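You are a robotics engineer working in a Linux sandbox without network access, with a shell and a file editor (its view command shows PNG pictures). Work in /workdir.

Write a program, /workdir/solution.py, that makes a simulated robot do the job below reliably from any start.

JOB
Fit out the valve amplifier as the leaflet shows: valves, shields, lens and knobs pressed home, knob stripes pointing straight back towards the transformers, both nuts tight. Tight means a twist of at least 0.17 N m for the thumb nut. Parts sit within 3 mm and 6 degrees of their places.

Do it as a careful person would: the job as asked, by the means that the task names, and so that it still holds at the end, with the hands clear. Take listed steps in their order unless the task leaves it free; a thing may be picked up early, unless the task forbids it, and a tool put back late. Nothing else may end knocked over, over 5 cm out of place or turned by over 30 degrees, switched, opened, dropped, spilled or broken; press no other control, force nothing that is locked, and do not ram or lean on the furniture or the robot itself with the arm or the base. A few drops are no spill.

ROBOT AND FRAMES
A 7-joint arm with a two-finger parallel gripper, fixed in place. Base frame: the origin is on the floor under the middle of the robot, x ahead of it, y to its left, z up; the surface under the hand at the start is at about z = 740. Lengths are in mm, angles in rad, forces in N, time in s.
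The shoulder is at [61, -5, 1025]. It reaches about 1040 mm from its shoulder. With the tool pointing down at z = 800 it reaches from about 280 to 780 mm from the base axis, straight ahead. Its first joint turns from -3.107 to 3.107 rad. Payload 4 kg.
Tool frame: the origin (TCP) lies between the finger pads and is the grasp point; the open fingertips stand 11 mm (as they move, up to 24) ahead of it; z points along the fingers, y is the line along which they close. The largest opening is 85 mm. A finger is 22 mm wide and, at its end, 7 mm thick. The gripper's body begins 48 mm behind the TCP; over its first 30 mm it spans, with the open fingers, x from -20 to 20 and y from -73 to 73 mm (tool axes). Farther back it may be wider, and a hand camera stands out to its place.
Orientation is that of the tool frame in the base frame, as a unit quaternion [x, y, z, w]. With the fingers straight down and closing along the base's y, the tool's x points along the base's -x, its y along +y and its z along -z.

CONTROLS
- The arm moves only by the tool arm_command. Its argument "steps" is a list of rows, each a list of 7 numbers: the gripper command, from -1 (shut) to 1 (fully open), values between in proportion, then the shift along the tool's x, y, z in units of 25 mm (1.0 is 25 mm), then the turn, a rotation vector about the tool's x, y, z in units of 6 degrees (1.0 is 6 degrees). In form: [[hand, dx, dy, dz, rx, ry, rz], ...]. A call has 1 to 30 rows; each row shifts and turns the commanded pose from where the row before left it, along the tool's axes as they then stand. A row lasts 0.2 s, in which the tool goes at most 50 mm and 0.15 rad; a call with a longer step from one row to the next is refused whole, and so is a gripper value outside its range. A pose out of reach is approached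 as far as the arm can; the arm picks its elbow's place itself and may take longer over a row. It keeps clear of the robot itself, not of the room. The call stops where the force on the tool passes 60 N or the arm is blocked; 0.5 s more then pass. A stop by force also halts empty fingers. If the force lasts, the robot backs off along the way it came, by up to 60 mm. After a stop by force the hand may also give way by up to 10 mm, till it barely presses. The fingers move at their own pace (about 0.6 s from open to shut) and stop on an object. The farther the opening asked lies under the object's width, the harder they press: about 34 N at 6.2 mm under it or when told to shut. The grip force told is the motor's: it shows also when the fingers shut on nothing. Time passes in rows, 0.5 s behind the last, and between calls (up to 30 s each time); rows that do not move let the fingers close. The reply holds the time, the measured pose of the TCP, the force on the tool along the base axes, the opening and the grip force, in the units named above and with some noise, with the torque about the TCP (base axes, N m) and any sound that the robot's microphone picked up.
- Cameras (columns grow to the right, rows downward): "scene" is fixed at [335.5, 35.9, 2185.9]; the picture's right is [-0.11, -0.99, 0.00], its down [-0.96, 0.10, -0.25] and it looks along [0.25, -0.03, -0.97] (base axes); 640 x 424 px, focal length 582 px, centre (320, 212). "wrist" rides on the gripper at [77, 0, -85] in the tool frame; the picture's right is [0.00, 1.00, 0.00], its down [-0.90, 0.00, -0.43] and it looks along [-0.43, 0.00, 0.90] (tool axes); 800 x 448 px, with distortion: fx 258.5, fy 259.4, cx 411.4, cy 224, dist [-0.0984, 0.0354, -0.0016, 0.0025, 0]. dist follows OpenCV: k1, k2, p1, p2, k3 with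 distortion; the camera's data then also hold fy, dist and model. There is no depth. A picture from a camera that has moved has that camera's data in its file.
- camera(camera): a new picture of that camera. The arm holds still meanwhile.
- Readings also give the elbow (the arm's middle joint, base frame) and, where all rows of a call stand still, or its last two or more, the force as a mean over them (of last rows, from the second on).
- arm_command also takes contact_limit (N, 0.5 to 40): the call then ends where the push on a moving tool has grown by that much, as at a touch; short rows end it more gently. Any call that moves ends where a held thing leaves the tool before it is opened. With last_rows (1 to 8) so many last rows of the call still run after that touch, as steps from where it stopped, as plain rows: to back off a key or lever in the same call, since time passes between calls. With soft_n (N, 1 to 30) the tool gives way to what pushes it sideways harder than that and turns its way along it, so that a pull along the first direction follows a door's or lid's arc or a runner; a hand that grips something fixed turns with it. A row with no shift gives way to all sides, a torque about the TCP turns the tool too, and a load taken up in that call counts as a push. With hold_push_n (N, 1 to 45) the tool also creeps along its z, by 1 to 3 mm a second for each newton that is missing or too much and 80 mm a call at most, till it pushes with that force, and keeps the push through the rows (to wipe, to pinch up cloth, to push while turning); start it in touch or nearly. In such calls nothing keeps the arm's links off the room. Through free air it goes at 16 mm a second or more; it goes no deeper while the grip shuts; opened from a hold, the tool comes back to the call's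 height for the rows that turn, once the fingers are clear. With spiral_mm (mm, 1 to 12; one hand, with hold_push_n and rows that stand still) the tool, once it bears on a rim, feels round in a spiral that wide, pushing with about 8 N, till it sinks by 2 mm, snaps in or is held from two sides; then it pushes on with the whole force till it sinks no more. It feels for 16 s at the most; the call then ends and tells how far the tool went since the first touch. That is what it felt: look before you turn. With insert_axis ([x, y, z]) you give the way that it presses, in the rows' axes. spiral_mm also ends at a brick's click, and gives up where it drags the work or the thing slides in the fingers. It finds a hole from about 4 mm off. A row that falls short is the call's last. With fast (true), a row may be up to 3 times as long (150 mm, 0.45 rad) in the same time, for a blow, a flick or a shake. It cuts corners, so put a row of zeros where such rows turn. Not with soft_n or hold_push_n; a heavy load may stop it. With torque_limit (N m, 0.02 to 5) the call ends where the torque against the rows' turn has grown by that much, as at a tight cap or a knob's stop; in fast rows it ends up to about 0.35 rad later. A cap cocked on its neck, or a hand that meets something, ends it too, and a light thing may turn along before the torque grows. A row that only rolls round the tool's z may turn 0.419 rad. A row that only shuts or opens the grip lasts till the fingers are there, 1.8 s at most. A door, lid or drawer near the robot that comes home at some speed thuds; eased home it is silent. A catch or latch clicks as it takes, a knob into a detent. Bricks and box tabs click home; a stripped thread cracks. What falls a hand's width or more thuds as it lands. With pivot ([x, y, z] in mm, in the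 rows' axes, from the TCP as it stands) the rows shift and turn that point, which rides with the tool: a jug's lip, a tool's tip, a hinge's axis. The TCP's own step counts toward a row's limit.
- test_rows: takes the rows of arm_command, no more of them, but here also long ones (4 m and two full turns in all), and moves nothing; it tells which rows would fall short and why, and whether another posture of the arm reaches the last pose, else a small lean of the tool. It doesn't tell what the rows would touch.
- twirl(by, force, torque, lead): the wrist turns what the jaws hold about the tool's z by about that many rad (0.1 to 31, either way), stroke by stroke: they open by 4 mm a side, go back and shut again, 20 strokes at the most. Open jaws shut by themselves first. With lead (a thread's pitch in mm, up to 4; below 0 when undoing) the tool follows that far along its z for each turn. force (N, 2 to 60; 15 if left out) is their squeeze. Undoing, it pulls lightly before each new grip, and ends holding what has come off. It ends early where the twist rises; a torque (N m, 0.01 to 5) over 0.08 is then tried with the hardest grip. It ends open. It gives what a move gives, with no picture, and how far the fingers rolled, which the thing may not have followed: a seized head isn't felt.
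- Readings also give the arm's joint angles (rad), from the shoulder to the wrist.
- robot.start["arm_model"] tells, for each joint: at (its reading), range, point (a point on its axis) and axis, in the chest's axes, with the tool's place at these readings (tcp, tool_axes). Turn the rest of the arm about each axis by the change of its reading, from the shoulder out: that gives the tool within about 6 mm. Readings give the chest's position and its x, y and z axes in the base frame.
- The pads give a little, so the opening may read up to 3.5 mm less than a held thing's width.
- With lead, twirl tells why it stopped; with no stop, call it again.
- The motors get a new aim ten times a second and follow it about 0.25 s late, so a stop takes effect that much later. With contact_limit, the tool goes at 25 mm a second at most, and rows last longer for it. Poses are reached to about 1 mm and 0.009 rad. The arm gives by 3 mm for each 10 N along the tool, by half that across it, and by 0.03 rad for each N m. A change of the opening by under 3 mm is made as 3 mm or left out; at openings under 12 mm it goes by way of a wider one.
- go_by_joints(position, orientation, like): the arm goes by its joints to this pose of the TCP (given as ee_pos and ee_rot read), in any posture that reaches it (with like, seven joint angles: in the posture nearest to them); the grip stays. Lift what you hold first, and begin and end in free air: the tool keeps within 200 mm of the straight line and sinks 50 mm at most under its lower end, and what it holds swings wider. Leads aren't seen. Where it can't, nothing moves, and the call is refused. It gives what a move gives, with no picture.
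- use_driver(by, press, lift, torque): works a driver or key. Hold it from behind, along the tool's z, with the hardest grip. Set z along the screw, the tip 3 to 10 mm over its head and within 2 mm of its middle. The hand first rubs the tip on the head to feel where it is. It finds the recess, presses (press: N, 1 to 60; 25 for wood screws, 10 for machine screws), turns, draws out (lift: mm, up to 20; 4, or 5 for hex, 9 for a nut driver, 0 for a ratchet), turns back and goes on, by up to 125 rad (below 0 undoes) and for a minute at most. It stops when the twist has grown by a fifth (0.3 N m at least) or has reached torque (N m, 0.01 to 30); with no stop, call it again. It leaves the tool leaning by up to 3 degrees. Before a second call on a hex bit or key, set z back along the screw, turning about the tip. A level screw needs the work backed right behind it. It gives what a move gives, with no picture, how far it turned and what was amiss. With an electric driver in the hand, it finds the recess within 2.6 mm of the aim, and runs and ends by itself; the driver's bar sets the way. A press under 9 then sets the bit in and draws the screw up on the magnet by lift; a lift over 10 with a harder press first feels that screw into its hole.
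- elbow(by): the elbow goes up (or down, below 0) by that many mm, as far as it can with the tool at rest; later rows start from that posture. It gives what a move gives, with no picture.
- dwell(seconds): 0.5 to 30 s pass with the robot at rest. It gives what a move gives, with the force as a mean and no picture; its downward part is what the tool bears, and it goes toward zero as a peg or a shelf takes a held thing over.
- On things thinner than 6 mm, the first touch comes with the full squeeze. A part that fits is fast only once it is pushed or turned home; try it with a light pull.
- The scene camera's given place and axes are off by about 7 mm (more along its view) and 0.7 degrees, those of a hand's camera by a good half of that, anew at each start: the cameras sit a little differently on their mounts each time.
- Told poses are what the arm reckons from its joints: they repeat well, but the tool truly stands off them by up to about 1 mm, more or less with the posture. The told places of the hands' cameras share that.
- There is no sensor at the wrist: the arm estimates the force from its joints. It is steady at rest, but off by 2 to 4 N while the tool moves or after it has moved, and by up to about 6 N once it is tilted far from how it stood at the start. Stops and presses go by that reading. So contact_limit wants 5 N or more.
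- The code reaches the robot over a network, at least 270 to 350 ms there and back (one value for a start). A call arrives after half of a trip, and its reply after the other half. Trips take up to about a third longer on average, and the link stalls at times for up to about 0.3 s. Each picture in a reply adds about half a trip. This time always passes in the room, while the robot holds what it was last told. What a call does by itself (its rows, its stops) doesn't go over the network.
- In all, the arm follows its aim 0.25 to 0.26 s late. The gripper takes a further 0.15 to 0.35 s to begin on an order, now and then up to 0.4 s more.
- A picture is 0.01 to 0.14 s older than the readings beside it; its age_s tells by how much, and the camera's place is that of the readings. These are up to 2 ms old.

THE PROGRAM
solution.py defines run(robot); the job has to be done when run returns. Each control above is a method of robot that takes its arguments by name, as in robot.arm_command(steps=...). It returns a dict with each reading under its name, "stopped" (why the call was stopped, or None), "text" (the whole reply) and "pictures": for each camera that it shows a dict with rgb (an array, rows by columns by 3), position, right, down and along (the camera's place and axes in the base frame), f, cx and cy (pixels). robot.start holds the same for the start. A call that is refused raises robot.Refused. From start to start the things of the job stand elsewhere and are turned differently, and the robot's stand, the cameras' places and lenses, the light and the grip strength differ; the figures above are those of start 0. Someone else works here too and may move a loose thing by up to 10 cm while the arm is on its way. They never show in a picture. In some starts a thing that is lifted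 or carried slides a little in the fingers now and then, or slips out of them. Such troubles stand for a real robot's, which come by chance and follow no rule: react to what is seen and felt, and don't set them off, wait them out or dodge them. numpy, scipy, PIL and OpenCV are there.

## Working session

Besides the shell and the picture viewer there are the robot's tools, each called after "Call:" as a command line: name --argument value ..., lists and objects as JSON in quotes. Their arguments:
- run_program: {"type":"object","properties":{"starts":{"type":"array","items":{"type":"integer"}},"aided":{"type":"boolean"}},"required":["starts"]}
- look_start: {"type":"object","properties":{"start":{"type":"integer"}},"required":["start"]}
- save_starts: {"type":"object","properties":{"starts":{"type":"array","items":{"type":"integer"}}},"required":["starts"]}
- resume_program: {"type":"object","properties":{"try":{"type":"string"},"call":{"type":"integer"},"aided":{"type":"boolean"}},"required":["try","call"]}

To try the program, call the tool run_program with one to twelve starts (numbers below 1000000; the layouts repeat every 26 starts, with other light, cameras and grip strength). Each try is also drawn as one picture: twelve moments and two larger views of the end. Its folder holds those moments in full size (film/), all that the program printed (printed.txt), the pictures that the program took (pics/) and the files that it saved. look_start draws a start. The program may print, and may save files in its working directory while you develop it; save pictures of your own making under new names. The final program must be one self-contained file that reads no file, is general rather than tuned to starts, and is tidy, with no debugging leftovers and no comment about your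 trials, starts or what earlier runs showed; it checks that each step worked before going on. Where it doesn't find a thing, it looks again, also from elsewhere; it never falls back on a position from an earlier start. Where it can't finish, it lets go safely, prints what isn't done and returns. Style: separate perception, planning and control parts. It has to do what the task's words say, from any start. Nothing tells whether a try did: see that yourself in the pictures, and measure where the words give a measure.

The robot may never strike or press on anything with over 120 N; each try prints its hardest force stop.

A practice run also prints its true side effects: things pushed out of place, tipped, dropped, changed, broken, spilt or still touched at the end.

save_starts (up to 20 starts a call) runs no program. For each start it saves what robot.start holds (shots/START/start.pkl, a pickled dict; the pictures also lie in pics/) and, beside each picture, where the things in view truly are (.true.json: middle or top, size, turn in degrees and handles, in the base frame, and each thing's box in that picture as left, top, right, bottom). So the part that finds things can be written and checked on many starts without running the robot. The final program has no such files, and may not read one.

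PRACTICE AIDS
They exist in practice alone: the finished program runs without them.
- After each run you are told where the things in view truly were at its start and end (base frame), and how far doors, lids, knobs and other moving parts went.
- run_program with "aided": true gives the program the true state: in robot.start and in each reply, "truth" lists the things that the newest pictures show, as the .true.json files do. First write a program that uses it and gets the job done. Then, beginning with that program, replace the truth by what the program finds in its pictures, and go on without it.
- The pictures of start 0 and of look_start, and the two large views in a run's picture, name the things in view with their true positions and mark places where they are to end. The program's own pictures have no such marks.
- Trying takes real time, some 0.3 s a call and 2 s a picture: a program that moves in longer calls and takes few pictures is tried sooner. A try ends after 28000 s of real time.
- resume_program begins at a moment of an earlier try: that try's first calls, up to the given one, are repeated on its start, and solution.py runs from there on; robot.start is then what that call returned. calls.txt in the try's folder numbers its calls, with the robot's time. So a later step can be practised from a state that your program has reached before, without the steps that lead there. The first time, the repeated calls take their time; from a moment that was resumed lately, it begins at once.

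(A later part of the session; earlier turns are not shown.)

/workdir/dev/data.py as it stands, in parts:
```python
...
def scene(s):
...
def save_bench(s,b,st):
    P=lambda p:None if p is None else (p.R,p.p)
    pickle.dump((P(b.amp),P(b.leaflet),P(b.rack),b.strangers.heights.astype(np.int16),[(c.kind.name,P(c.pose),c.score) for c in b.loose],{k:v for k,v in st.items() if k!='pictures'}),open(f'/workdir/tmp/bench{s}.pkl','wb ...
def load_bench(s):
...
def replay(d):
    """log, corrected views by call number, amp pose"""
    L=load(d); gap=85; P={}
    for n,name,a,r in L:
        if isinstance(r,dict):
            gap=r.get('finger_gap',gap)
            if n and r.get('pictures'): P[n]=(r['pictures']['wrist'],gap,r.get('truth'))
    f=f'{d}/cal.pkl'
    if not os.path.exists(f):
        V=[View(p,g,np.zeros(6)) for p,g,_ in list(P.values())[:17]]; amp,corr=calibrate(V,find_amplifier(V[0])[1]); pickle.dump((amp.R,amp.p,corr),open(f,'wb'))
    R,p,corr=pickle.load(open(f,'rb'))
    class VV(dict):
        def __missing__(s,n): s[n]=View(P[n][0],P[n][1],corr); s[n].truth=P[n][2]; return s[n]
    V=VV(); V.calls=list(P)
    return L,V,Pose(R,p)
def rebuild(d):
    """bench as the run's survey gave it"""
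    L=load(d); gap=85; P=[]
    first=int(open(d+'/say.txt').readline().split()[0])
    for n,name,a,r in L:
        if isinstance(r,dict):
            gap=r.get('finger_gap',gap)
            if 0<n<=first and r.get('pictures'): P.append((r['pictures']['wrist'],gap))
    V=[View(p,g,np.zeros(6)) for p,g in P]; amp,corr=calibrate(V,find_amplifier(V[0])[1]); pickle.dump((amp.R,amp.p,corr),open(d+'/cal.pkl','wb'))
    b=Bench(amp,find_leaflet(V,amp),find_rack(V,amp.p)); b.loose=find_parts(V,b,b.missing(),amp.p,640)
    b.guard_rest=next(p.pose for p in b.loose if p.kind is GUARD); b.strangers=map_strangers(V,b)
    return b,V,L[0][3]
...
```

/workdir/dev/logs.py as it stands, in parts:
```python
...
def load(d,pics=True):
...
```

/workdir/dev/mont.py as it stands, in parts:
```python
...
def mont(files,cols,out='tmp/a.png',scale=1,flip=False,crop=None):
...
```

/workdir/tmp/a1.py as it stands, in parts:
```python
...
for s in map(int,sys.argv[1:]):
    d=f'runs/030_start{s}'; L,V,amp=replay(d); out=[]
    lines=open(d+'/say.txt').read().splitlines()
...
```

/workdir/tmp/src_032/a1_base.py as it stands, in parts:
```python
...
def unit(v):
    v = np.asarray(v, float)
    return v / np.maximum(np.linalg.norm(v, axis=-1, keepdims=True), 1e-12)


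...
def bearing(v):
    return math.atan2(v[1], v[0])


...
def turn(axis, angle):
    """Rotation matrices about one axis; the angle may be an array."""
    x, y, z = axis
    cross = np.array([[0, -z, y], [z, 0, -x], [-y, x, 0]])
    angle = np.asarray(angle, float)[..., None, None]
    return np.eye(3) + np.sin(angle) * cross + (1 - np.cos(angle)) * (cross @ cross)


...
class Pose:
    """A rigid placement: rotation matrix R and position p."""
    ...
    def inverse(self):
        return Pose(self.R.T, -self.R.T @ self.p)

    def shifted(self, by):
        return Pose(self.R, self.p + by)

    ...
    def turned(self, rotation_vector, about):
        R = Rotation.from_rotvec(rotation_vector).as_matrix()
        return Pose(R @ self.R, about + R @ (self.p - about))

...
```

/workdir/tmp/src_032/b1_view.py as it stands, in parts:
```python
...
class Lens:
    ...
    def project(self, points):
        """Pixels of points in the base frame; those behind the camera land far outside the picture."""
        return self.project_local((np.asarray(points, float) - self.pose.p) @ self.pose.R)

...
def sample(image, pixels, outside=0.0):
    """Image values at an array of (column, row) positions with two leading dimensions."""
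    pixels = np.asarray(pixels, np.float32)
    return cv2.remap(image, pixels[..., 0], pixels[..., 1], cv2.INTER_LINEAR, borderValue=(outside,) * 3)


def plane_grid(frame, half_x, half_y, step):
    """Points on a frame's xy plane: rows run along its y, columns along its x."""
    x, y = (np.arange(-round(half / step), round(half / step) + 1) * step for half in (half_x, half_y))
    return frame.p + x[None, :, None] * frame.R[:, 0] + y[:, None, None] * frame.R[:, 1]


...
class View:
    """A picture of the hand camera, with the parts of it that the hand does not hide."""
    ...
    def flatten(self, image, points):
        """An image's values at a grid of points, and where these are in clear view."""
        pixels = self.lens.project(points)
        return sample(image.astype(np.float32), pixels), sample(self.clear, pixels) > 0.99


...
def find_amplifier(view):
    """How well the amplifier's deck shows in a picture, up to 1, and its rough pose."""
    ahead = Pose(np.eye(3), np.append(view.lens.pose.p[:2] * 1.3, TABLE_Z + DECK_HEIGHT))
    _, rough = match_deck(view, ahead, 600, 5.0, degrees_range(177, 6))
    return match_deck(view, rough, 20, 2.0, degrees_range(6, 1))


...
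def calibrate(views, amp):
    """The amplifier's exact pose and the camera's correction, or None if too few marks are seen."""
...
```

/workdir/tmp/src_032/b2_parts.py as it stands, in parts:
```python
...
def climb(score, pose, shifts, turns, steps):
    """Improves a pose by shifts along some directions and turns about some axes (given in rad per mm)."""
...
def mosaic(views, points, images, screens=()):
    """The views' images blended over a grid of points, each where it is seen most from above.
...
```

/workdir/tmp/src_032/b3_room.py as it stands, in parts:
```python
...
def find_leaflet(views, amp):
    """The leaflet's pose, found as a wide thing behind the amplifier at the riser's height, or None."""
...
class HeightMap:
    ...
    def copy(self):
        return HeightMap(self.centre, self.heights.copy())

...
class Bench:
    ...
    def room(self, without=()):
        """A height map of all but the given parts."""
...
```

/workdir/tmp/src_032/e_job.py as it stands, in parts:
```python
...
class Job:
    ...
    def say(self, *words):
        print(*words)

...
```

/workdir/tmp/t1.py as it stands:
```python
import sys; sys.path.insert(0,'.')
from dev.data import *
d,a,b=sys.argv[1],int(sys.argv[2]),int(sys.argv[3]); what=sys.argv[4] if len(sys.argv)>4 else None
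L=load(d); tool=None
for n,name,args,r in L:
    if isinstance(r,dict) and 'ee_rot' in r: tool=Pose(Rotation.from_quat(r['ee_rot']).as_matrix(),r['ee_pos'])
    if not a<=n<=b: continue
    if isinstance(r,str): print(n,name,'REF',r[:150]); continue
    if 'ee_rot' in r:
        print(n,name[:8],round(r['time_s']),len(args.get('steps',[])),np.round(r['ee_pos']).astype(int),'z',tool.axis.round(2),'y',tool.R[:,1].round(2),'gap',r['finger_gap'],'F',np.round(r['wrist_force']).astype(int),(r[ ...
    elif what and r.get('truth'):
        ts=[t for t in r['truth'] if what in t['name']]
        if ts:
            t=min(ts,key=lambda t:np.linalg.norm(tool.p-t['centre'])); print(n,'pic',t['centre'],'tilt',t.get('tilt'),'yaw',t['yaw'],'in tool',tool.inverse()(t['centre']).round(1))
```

```bash
cd /workdir && cat > tmp/r3.py <<'E'
import sys; sys.path.insert(0,'.')
from dev.data import *
d='runs/032_start9'; b,VS,st=rebuild(d); L,V,amp=replay(d); room=b.room()
print(b.leaflet.p,math.degrees(bearing(b.leaflet.R[:,0])))
print({(t['name'],tuple(t['centre']),t['yaw'],tuple(t.get('size',[]))) for n,_,_,r in L if isinstance(r,dict) and 370<n<600 for t in r.get('truth') or [] if 'leaf' in t['name'] or 'riser' in t['name'] or 'shield' in t['name']})
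ims=[]
cs=[c for c in V.calls if 373<c<382][:2]+[c for c in V.calls if 447<c<460][:2]+[c for c in V.calls if 589<c<600][:2]
for k in cs:
    im=V[k].rgb[...,::-1].copy(); cv2.putText(im,str(k),(5,20),0,.7,(0,0,255),2); ims.append(im)
mont(ims,2)
E
python tmp/r3.py; python tmp/t1.py runs/032_start9 376 384 | cut -c1-220;  python tmp/t1.py runs/032_start9 403 408 | cut -c1-220; python tmp/t1.py runs/032_start9 593 598 | cut -c1-220
```

```text
[826.96 -26.25 850.  ] -89.87412665919538
{('valve shield', (882.0, 247.0, 754.0), -133.0, (28.0, 28.0, 54.0)), ('valve shield', (633.0, 65.0, 819.0), 120.0, (28.0, 28.0, 54.0)), ('valve shield', (947.0, 288.0, 754.0), -71.0, (28.0, 28.0, 54.0)), ('valve shield', (948.0, 288.0, 754.0), -72.0, (28.0, 28.0, 54.0)), ('valve shield', (633.0, -55.0, 819.0), -154.0, (28.0, 28.0, 54.0))}
376 go_by_jo 793 0 [ 818  259 1000] z [ 0.43  0.09 -0.9 ] y [ 0.64 -0.73  0.24] gap 85.2 F [-1  0 -1] 
378 arm_comm 796 7 [863 277 837] z [ 0.43  0.09 -0.9 ] y [ 0.65 -0.72  0.24] gap 85.2 F [-1  0 -1] 
380 arm_comm 798 1 [863 277 838] z [ 0.43  0.09 -0.9 ] y [ 0.65 -0.72  0.24] gap 79.2 F [-1  0  0] 
381 arm_comm 800 3 [864 277 803] z [ 0.42  0.16 -0.89] y [ 0.76 -0.61  0.25] gap 79.2 F [ 0 -1  1] 
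382 arm_comm 801 1 [865 277 802] z [ 0.41  0.16 -0.9 ] y [ 0.77 -0.6   0.24] gap 79.2 F [ 1 -1  0] 
383 arm_comm 803 8 [869 276 779] z [ 0.42  0.15 -0.9 ] y [ 0.76 -0.6   0.25] gap 79.2 F [-1  2  1] stopped in row 8: the force on the tool changed by as much as was aske
384 arm_comm 805 3 [864 277 803] z [ 0.41  0.16 -0.9 ] y [ 0.76 -0.6   0.25] gap 79.2 F [ 0  0 -1] 
404 arm_comm 859 1 [865 277 839] z [ 0.43  0.12 -0.89] y [-0.7   0.67 -0.24] gap 79.2 F [ 0 -1 -1] 
405 arm_comm 861 4 [868 277 802] z [ 0.43  0.1  -0.9 ] y [-0.67  0.7  -0.24] gap 79.2 F [ 0  0 -1] 
406 arm_comm 862 1 [869 277 803] z [ 0.43  0.1  -0.9 ] y [-0.67  0.7  -0.24] gap 79.2 F [ 0  1 -1] 
407 arm_comm 864 8 [869 277 792] z [ 0.43  0.09 -0.9 ] y [-0.67  0.7  -0.25] gap 79.2 F [-2  1 -2] stopped in row 5: the force on the tool changed by as much as was aske
408 arm_comm 865 2 [868 276 804] z [ 0.43  0.1  -0.9 ] y [-0.67  0.7  -0.24] gap 79.2 F [-1  0 -1] 
593 arm_comm 1352 8 [927 288 834] z [ 0.7   0.11 -0.7 ] y [ 0.26 -0.96  0.12] gap 38.0 F [-1  0  1] 
595 arm_comm 1354 3 [925 285 802] z [ 0.71  0.06 -0.7 ] y [ 0.21 -0.97  0.13] gap 38.0 F [0 3 1] 
596 arm_comm 1356 1 [924 286 800] z [ 0.71  0.06 -0.7 ] y [ 0.21 -0.97  0.13] gap 38.4 F [-1  2  4] 
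597 arm_comm 1357 8 [924 286 797] z [ 0.71  0.06 -0.71] y [ 0.21 -0.97  0.13] gap 38.0 F [ 1  3 -1] stopped in row 3: the force on the tool changed by as much as was aske
598 arm_comm 1358 1 [924 287 799] z [ 0.71  0.07 -0.7 ] y [ 0.21 -0.97  0.12] gap 38.0 F [ 0  4 -2] 
```

View /workdir/tmp/a.png

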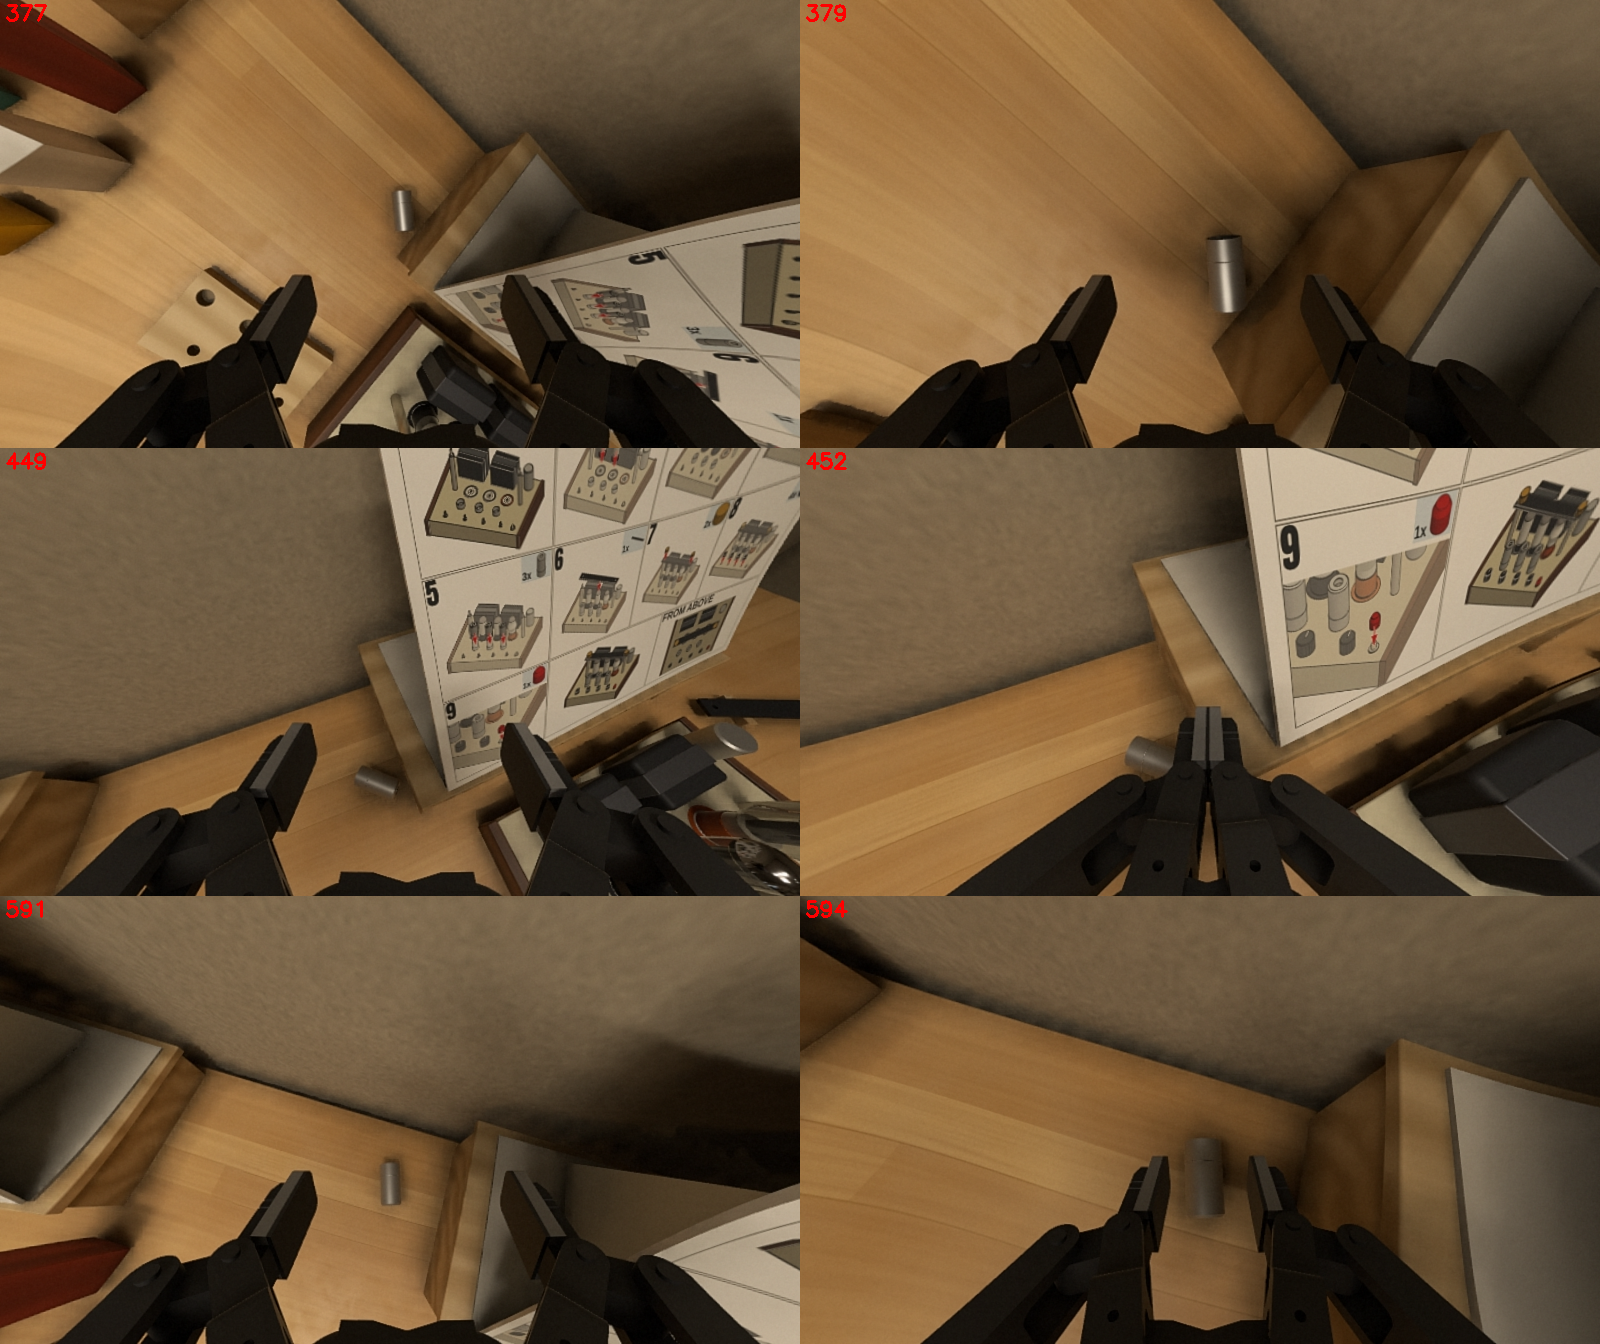

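```bash
cd /workdir && cat > tmp/r4.py <<'E'
import sys; sys.path.insert(0,'.')
from dev.data import *
from multiprocessing import Pool
def f(d):
    L=load(d); gap=85; P=[]
    first=int(open(d+'/say.txt').readline().split()[0])
    for n,name,a,r in L:
        if isinstance(r,dict):
            gap=r.get('finger_gap',gap)
            if 0<n<=first and r.get('pictures'): P.append((r['pictures']['wrist'],gap))
    V=[View(p,g,np.zeros(6)) for p,g in P]; amp,corr=calibrate(V,find_amplifier(V[0])[1]); pickle.dump((amp.R,amp.p,corr),open(d+'/cal.pkl','wb'))
    pickle.dump((P,amp.R,amp.p,corr,L[0][3]),open('tmp/sv_'+d.split('start')[1]+'.pkl','wb'))
    lf=find_leaflet(V,amp)
    g=plane_grid(lf@Pose(np.eye(3),60*Y),320,170,1.3)
    im=mosaic(V,g,lambda v:list(v.rgb.transpose(2,0,1).astype(np.float32))).transpose(1,2,0)[...,::-1].astype(np.uint8).copy()
    loc=lf.inverse()(g); m=((np.abs(loc[...,0])<223)&(loc[...,1]>-6)).astype(np.uint8)
    im[cv2.morphologyEx(m,cv2.MORPH_GRADIENT,np.ones((2,2)))>0]=(0,255,0)
    im=im[::-1].copy(); cv2.putText(im,d.split('start')[1],(5,20),0,.7,(0,0,255),2)
    return d,lf.p.round(1),round(math.degrees(bearing(lf.R[:,0])),1),lf.inverse()(amp.p).round(1),round(math.degrees(bearing(amp.R[:,0])),1),im
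ds=[f'runs/030_start{s}' for s in (0,2,5,7,8,10,23)]+[f'runs/032_start{s}' for s in (1,3,4,6,9,11,12,13)]
with Pool(4) as p: R=p.map(f,ds)
for r in R: print(*r[:-1])
mont([r[-1] for r in R],3)
E
python tmp/r4.py; ls shots | head -30; python -c "
import json,glob
for f in sorted(glob.glob('shots/9/*scene.true.json')+glob.glob('shots/9/pics/*scene.true.json')): print([(t['name']) for t in (lambda j:j if isinstance(j,list) else j.get('things',j))(json.load(open(f)))])"
```

```text
runs/030_start0 [875.3  -7.2 850. ] -91.0 [  -4.5 -138.7  -58. ] -96.2
runs/030_start2 [829.2 -56.1 850. ] -88.0 [  -2.5 -155.7  -57.7] -89.9
runs/030_start5 [ 777.7 -256.1  850. ] -92.5 [  10.2 -152.4  -57.9] -90.0
runs/030_start7 [779.8  -9.1 850. ] -87.9 [  -4.7 -154.9  -57.9] -90.0
runs/030_start8 [ 881.4 -104.4  850. ] -91.7 [  10.7 -155.3  -58.2] -90.0
runs/030_start10 [ 872.2 -174.6  850. ] -91.0 [   4.  -217.1  -58.6] 179.0
runs/030_start23 [926.1 -18.  850. ] -88.5 [ -29.6 -220.5  -58.1] 6.3
runs/032_start1 [871.7 -50.5 850. ] -88.6 [   4.9 -146.8  -58.1] -89.9
runs/032_start3 [830.8 -47.5 850. ] -90.1 [  13.2 -156.5  -58.2] -90.0
runs/032_start4 [826.  -58.9 850. ] -90.1 [   1.3 -150.7  -58. ] -90.0
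runs/032_start6 [776.3 -63.9 850. ] -91.5 [   1.  -149.8  -58.2] -90.0
runs/032_start9 [827.  -26.2 850. ] -89.9 [ -16.3 -152.   -57.9] -90.0
runs/032_start11 [ 778.4 -259.9  850. ] -91.6 [   4.3 -152.4  -58.4] -89.9
runs/032_start12 [ 581.3 -581.1  850. ] -134.9 [  10.2 -146.7  -58.2] -135.0
runs/032_start13 [776.  -13.3 850. ] -89.3 [  37.8 -277.5  -57.9] 176.6
0
1
10
11
12
13
14
15
16
17
18
19
2
20
21
22
23
24
25
3
4
5
6
7
8
9
['valve amplifier', 'valve guard', 'small valve', 'small valve', 'small valve', 'output valve', 'output valve', 'rectifier valve', 'valve shield', 'valve shield', 'valve shield', 'amplifier knob', 'amplifier knob', 'amplifier knob', 'amplifier knob', 'lamp lens']
```

View /workdir/tmp/a.png

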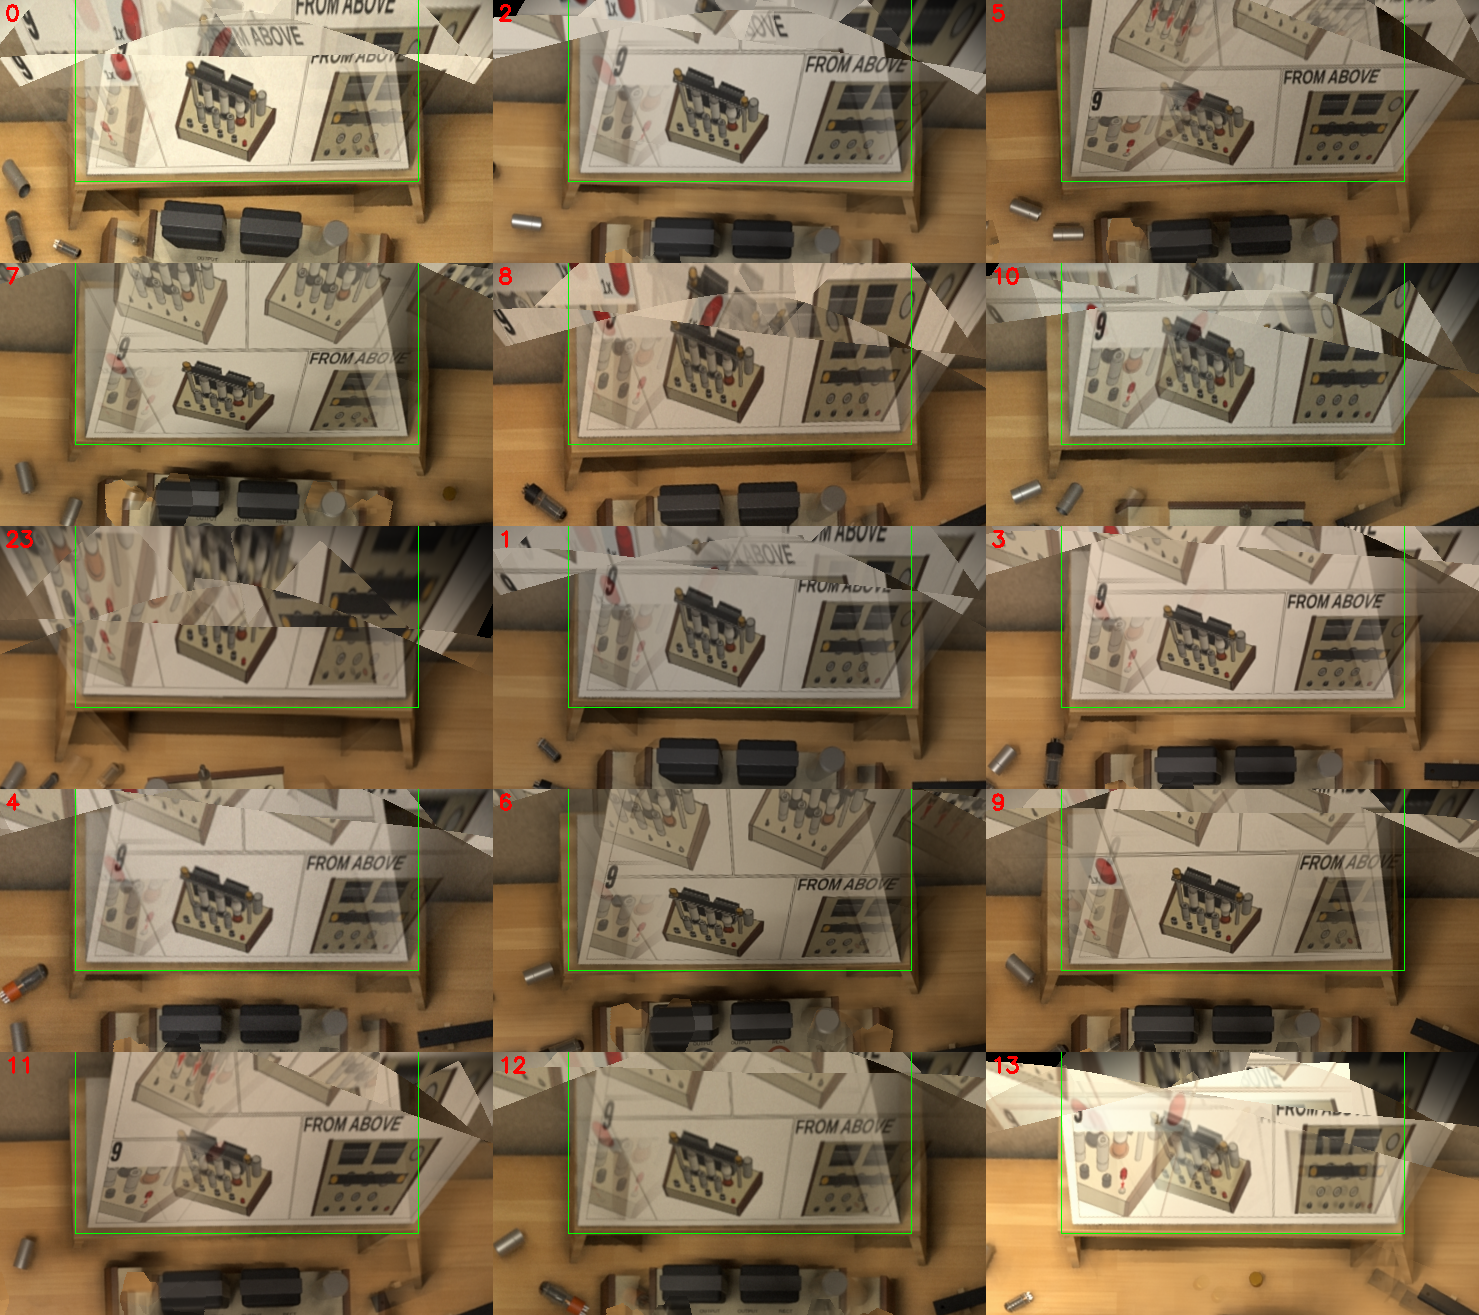

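```bash
cd /workdir && cat >> dev/data.py <<'E'
def survey(s):
    P,R,p,corr,st=pickle.load(open(f'/workdir/tmp/sv_{s}.pkl','rb'))
    return [View(a,g,corr) for a,g in P],Pose(R,p),st
E
cat > tmp/r5.py <<'E'
import sys; sys.path.insert(0,'.')
from dev.data import *
from multiprocessing import Pool
from scipy.optimize import minimize
def edges(w,d,h,z=0):
    up=unit([0,d,h]); t=np.linspace(0,1,40)[:,None]
    low=(2*t-1)*w*0.48*X; side=up*(10+t*230)
    pts=np.vstack([low,side-w/2*X,side+w/2*X])+z*Z
    out=np.repeat([-up,-X,X],40,axis=0)
    return pts,out
def f(s):
    V,amp,st=survey(s); lf=find_leaflet(V,amp)
    B=[np.log(cv2.GaussianBlur(v.rgb[...,2].astype(np.float32),(0,0),0.7)+8) for v in V]
    def sc(pose,gap,w=420,d=193,z=0):
        pts,out=edges(w,d,265,z); tot=0
        band=pose(pts+out*np.linspace(-gap,gap,6)[:,None,None])
        for v,b in zip(V,B):
            val,cl=v.flatten(b,band)
            tot+=(np.clip(val[:3].mean(0)-val[3:].mean(0),-.5,.5)*cl.all(0)).sum()
        return tot
    pose=lf
    for gap,steps in ((12,(8,8,6,4)),(5,(3,3,2)),(3,(1.5,1))):
        pose=climb(lambda ps:[sc(p,gap) for p in ps],pose,[X,Y],[Z/200],steps)
    def un(v): return pose.turned(Z*v[2]/200,pose.p).shifted([v[0],v[1],0])
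    r=minimize(lambda v:-sc(un(v),3,420+v[3],193+v[4],v[5]),np.zeros(6),method='Powell',options=dict(xtol=.1,ftol=1e-3))
    lf2=un(r.x)
    g=plane_grid(lf2@Pose(np.eye(3),60*Y),320,170,1.3)
    im=mosaic(V,g,lambda v:list(v.rgb.transpose(2,0,1).astype(np.float32))).transpose(1,2,0)[...,::-1].astype(np.uint8).copy()
    loc=lf2.inverse()(g); m=((np.abs(loc[...,0])<223)&(loc[...,1]>-6)).astype(np.uint8)
    im[cv2.morphologyEx(m,cv2.MORPH_GRADIENT,np.ones((2,2)))>0]=(0,255,0)
    im=im[::-1].copy(); cv2.putText(im,str(s),(5,20),0,.7,(0,0,255),2)
    return s,lf.inverse()(pose.p).round(1),round(math.degrees(bearing(pose.R[:,0])),1),r.x.round(1),round(-r.fun),lf2.inverse()(amp.p).round(1),round(math.degrees(bearing(lf2.R[:,0])),1),im
with Pool(4) as p: R=p.map(f,(0,2,5,7,8,10,23,1,3,4,6,9,11,12,13))
for r in R: print(*r[:-1])
mont([r[-1] for r in R],3)
E
time python tmp/r5.py
```

```text
0 [  1.8 -12.5   0. ] -90.4 [  8.4   0.    1.2   1.8 -31.8  -9.3] 178 [  -8.4 -134.5  -58. ] -90.0
2 [  1.1 -10.9   0. ] -89.7 [  2.4   4.7  -0.6  -8.2 -33.5  -2.5] 141 [   5.7 -147.2  -57.7] -89.8
5 [1.3 5.8 0. ] -92.3 [ -2.7   1.2   1.9   1.1 -46.3   3.3] 198 [   7.7 -155.6  -57.9] -91.7
7 [-4.3  6.5  0. ] -87.1 [ -3.1  -5.2  -1.7   1.8 -46.7   3.3] 210 [  -6.3 -158.1  -57.9] -87.6
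8 [ -0.5 -13.1   0. ] -91.6 [  1.5  -0.9   4.1  -8.4 -11.6   0.5] 106 [   7.1 -144.   -58.2] -90.4
10 [-2.4 -8.5  0. ] -90.6 [ 1.  -1.2  2.2 -4.2 -9.7 -0.1] 99 [   1.7 -209.6  -58.6] -90.0
23 [  0.  -14.9   0. ] -89.1 [  8.1   4.7  -2.8   0.5 -13.6  -7.2] 144 [ -20.  -214.4  -58.1] -89.9
1 [-1.4 -9.2  0. ] -89.8 [  5.9  -0.    1.   -0.9 -42.7  -7.2] 183 [   8.3 -143.3  -58.1] -89.5
3 [  0.4 -11.7   0. ] -90.1 [  3.6   0.3   0.3  -0.7 -19.1  -4.4] 146 [  12.7 -148.5  -58.2] -90.0
4 [  0.4 -13.2   0. ] -90.5 [  8.6  -1.3   2.2   1.8 -37.9  -9.2] 174 [  -0.7 -146.1  -58. ] -89.9
6 [ -0.2 -12.7   0. ] -91.1 [ 1.3 -2.1  3.8 -0.3  7.3 -1.5] 140 [  -4.6 -138.3  -58.2] -90.0
9 [-2.1 -8.   0. ] -89.0 [  3.8   1.5  -2.4  -1.6 -35.6  -3.4] 132 [ -13.1 -147.7  -57.9] -89.7
11 [5.3 6.7 0. ] -91.8 [ -2.5   1.3   3.6   2.9 -43.4   2.4] 183 [  -2.1 -156.6  -58.4] -90.7
12 [ -1.3 -10.5   0. ] -135.0 [  5.8  -5.3   0.6  -0.4 -45.7  -7.4] 161 [  11.8 -144.1  -58.2] -134.9
13 [  1.4 -11.6   0. ] -89.8 [-0.2 -0.7 -0.6 -0.6  9.9 -0.1] 141 [  38.9 -265.2  -57.9] -89.9
real	0m16.710s
user	0m31.857s
sys	0m1.066s
```

View /workdir/tmp/a.png

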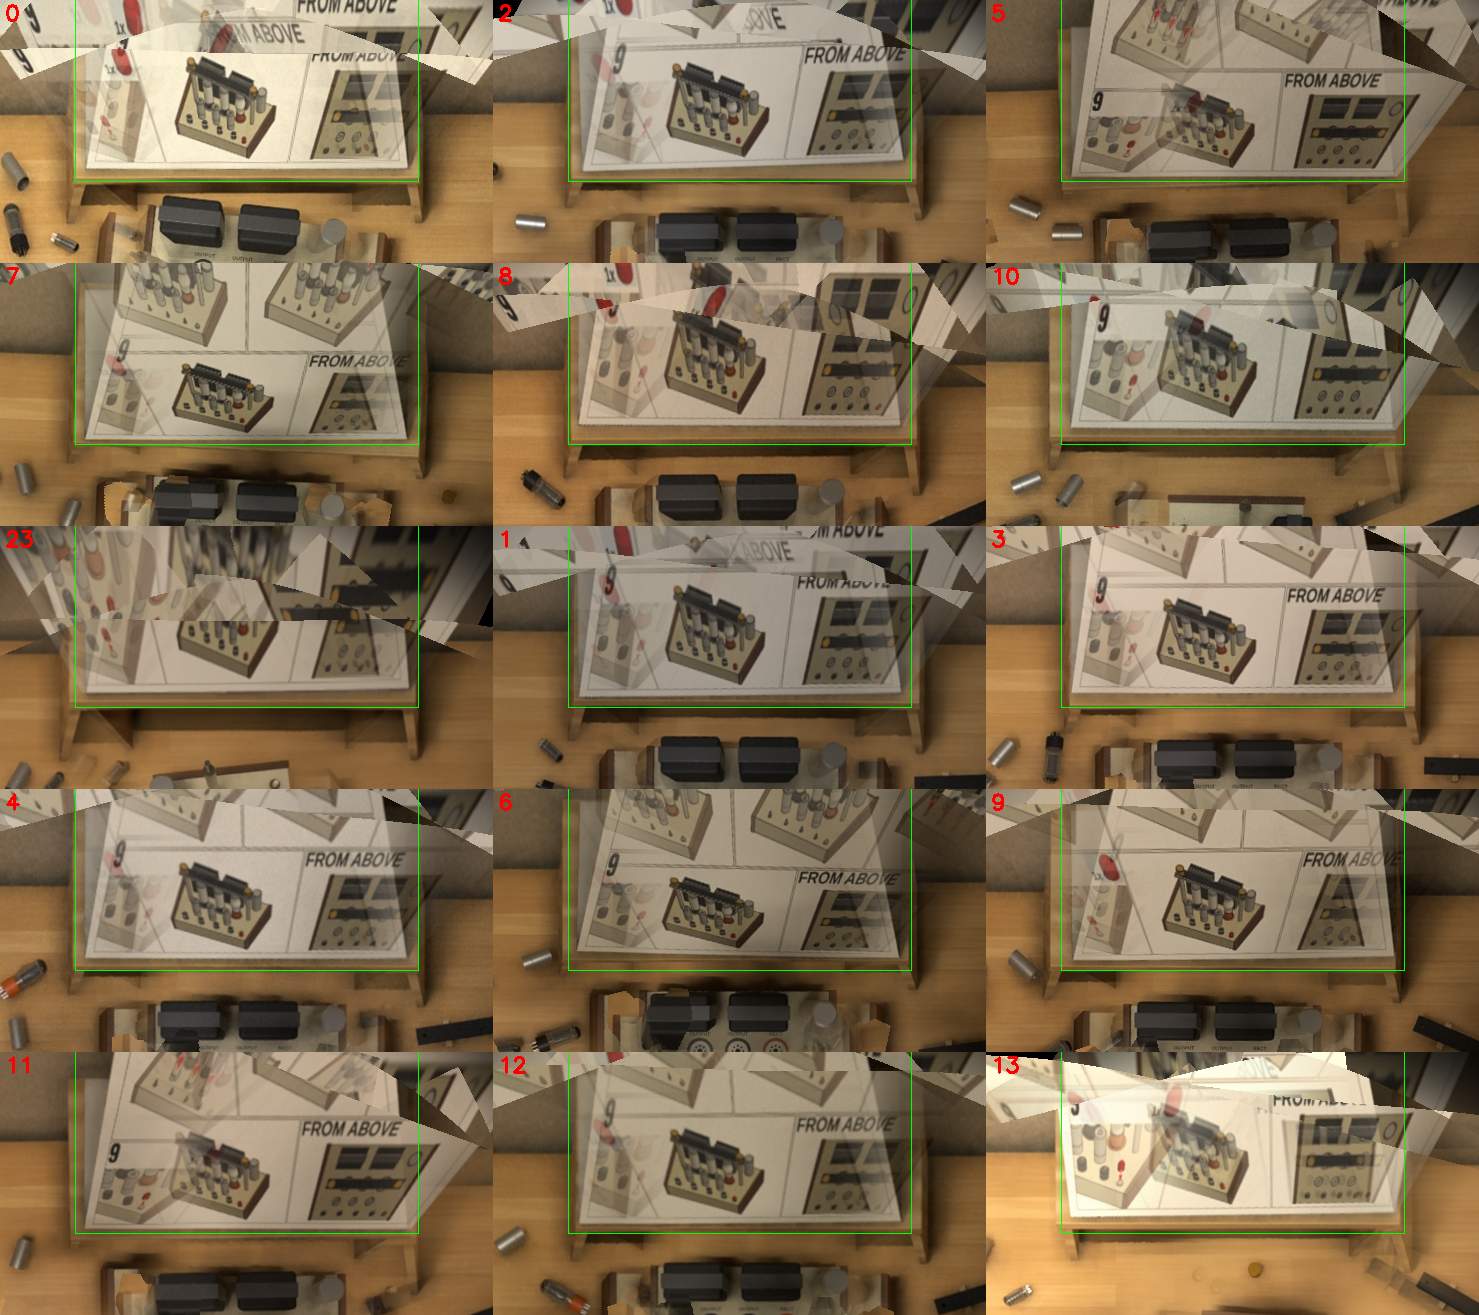

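```bash
cd /workdir && cat > tmp/r6.py <<'E'
import sys; sys.path.insert(0,'.')
from dev.data import *
from multiprocessing import Pool
from scipy.optimize import minimize
def f(s):
    V,amp,st=survey(s); lf=find_leaflet(V,amp)
    yaw0=round(bearing(lf.R[:,0])/(math.pi/4))*math.pi/4
    lf=Pose(turn(Z,yaw0),lf.p)
    G=[cv2.GaussianBlur(v.rgb.mean(2).astype(np.float32),(0,0),0.8) for v in V]
    def frame(v): return lf@Pose(turn(Z,v[2]/200),[0,v[0],0])@Pose(turn(X,math.radians(v[1])),np.zeros(3))
    def imgs(v,step=2.):
        g=plane_grid(frame(v)@Pose(np.eye(3),130*Y),190,110,step); out=[]
        for view,gr in zip(V,G):
            val,cl=view.flatten(gr,g)
            if cl.mean()>.3:
                c=cl.astype(np.float32); val=val-cv2.GaussianBlur(val*c,(0,0),6)/(cv2.GaussianBlur(c,(0,0),6)+1e-6)
                out.append(np.clip(val,-25,25)*cl)
        return np.array(out)
    def sc(v):
        I=imgs(v); return -((I.sum(0)**2).sum()-(I**2).sum())/(I**2).sum()
    best=min(([y,a,0] for y in range(-24,25,4) for a in range(50,70,2)),key=sc)
    r=minimize(sc,best,method='Nelder-Mead',options=dict(initial_simplex=best+np.vstack([np.zeros(3),np.diag([2,1,1])]),xatol=.05,fatol=1e-4))
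    fr=frame(r.x)
    g=plane_grid(fr@Pose(np.eye(3),140*Y),250,190,1.)
    st_=[]
    for v in V:
        val,cl=v.flatten(v.rgb,g); val[~cl]=np.nan; st_.append(val)
    im=np.nan_to_num(np.nanmedian(st_,axis=0))[::-1,:,::-1].astype(np.uint8).copy()
    for x in (40,460): cv2.line(im,(x,0),(x,400),(0,255,0))
    cv2.line(im,(0,330),(500,330),(0,255,0)); cv2.putText(im,str(s),(5,20),0,.7,(0,0,255),2)
    return s,r.x.round(1),round(r.fun,2),fr.p.round(1),fr.inverse()(amp.p).round(1),im
import warnings; warnings.simplefilter('ignore')
with Pool(4) as p: R=p.map(f,(0,5,7,23,3,6,9,12,13))
for r in R: print(*r[:-1])
mont([r[-1] for r in R],3)
E
time python tmp/r6.py
```

```text
0 [-2.4 57.9  0.9] -1.12 [872.9  -7.2 850. ] [  -7.5 -121.5   84.5]
5 [-3.8 57.5 -5. ] -2.35 [ 773.9 -256.1  850. ] [   7.1 -128.9   94.3]
7 [-7.5 55.   8.4] -1.77 [772.4  -9.1 850. ] [  -5.2 -131.9   87.6]
23 [-24.  50.   0.] -0.0 [902.1 -18.  850. ] [ -23.9 -171.2  113.7]
3 [ 0.2 59.5  0.9] -1.25 [831.  -47.5 850. ] [  12.1 -129.7  105.6]
6 [-10.   53.9  -4.3] -1.61 [766.3 -63.9 850. ] [  -0.  -129.5   78.5]
9 [-11.4  53.5   0.9] -1.16 [815.6 -26.2 850. ] [ -16.6 -130.2   78.4]
12 [-1.2 58.8  0.7] -1.28 [ 580.5 -580.2  850. ] [  10.  -125.2   94.2]
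13 [-11.2  50.3   3.6] -2.33 [764.8 -13.3 850. ] [  36.6 -214.6  168.2]
real	0m26.317s
user	0m46.241s
sys	0m1.782s
```

View /workdir/tmp/a.png

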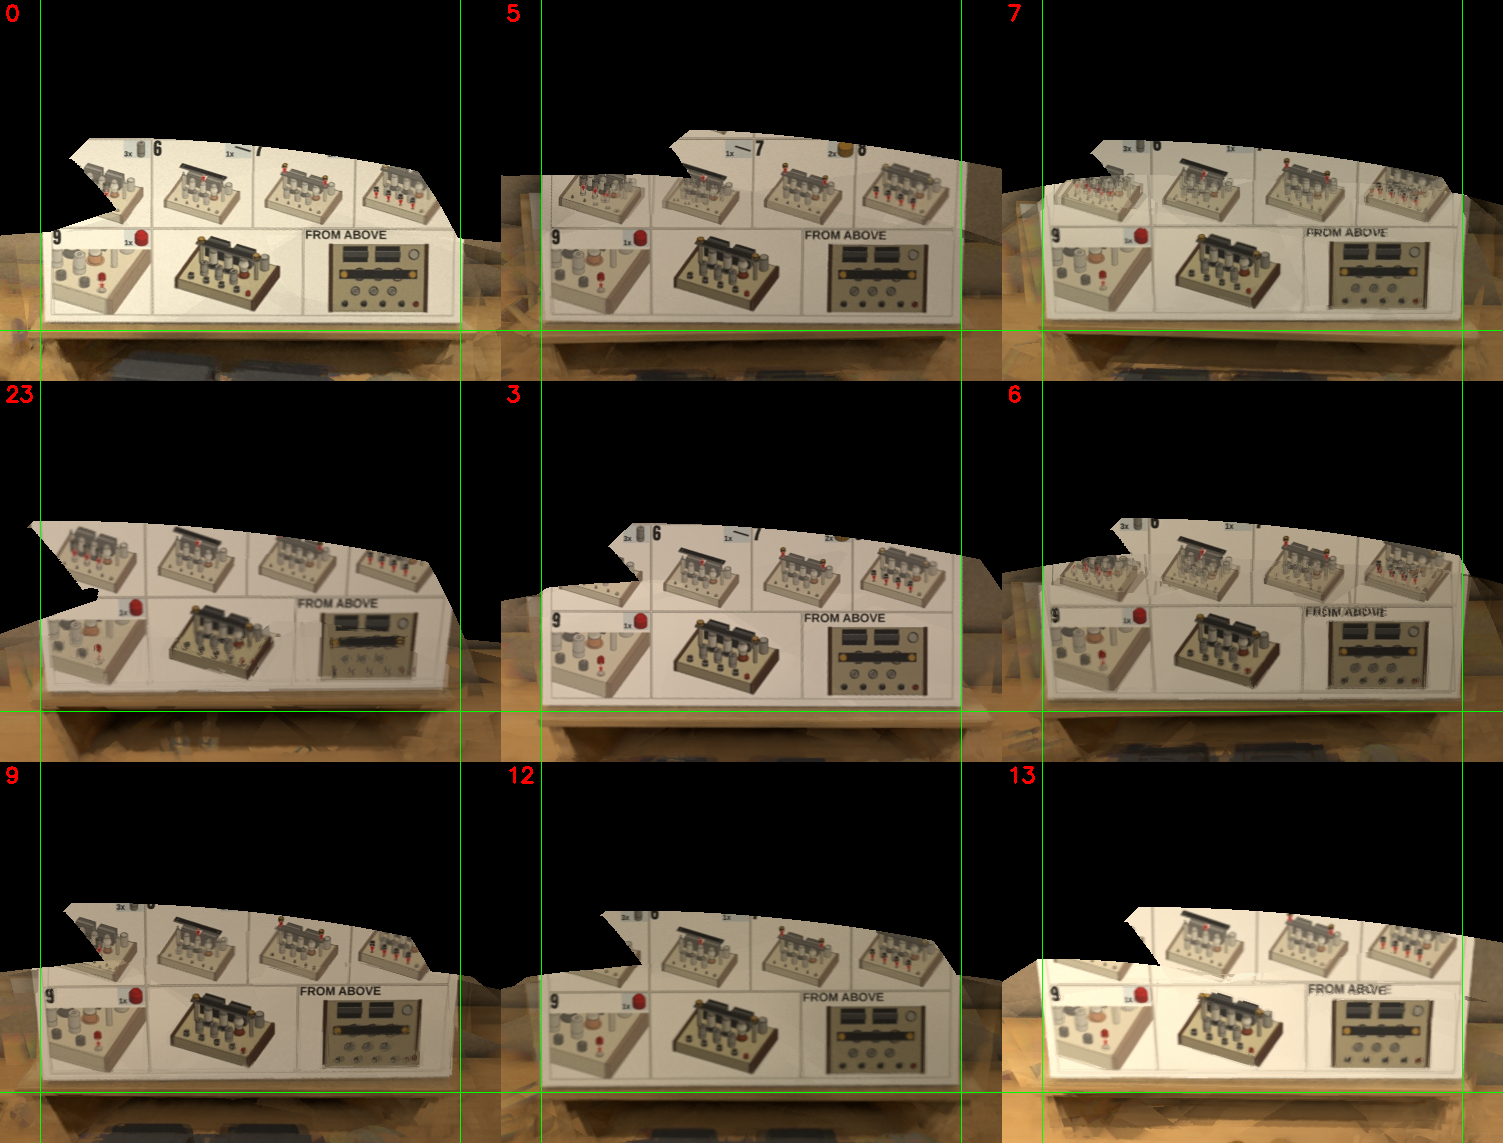

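```bash
cd /workdir && cat > tmp/r7.py <<'E'
import sys; sys.path.insert(0,'.')
from dev.data import *
V,amp,st=survey(9); lf=Pose(turn(Z,-math.pi/2),[827,-26.2,850])
ims=[]
for i in (2,3,4,5,13,14,16,17,18):
    v=V[i]; g=plane_grid(lf@Pose(np.eye(3),60*Y),320,170,1.2)
    im=sample(v.rgb,v.lens.project(g))[::-1,:,::-1].copy(); cv2.putText(im,f'{i} {v.lens.pose.p.round()}',(5,20),0,.6,(0,0,255),2)
    for x in (-220,220): cv2.line(im,(int((x+320)/1.2),0),(int((x+320)/1.2),300),(0,255,0))
    cv2.line(im,(0,int(230/1.2)),(600,int(230/1.2)),(0,255,0)); ims.append(im)
mont(ims,3)
E
python tmp/r7.py
```

```text
(no output)
```

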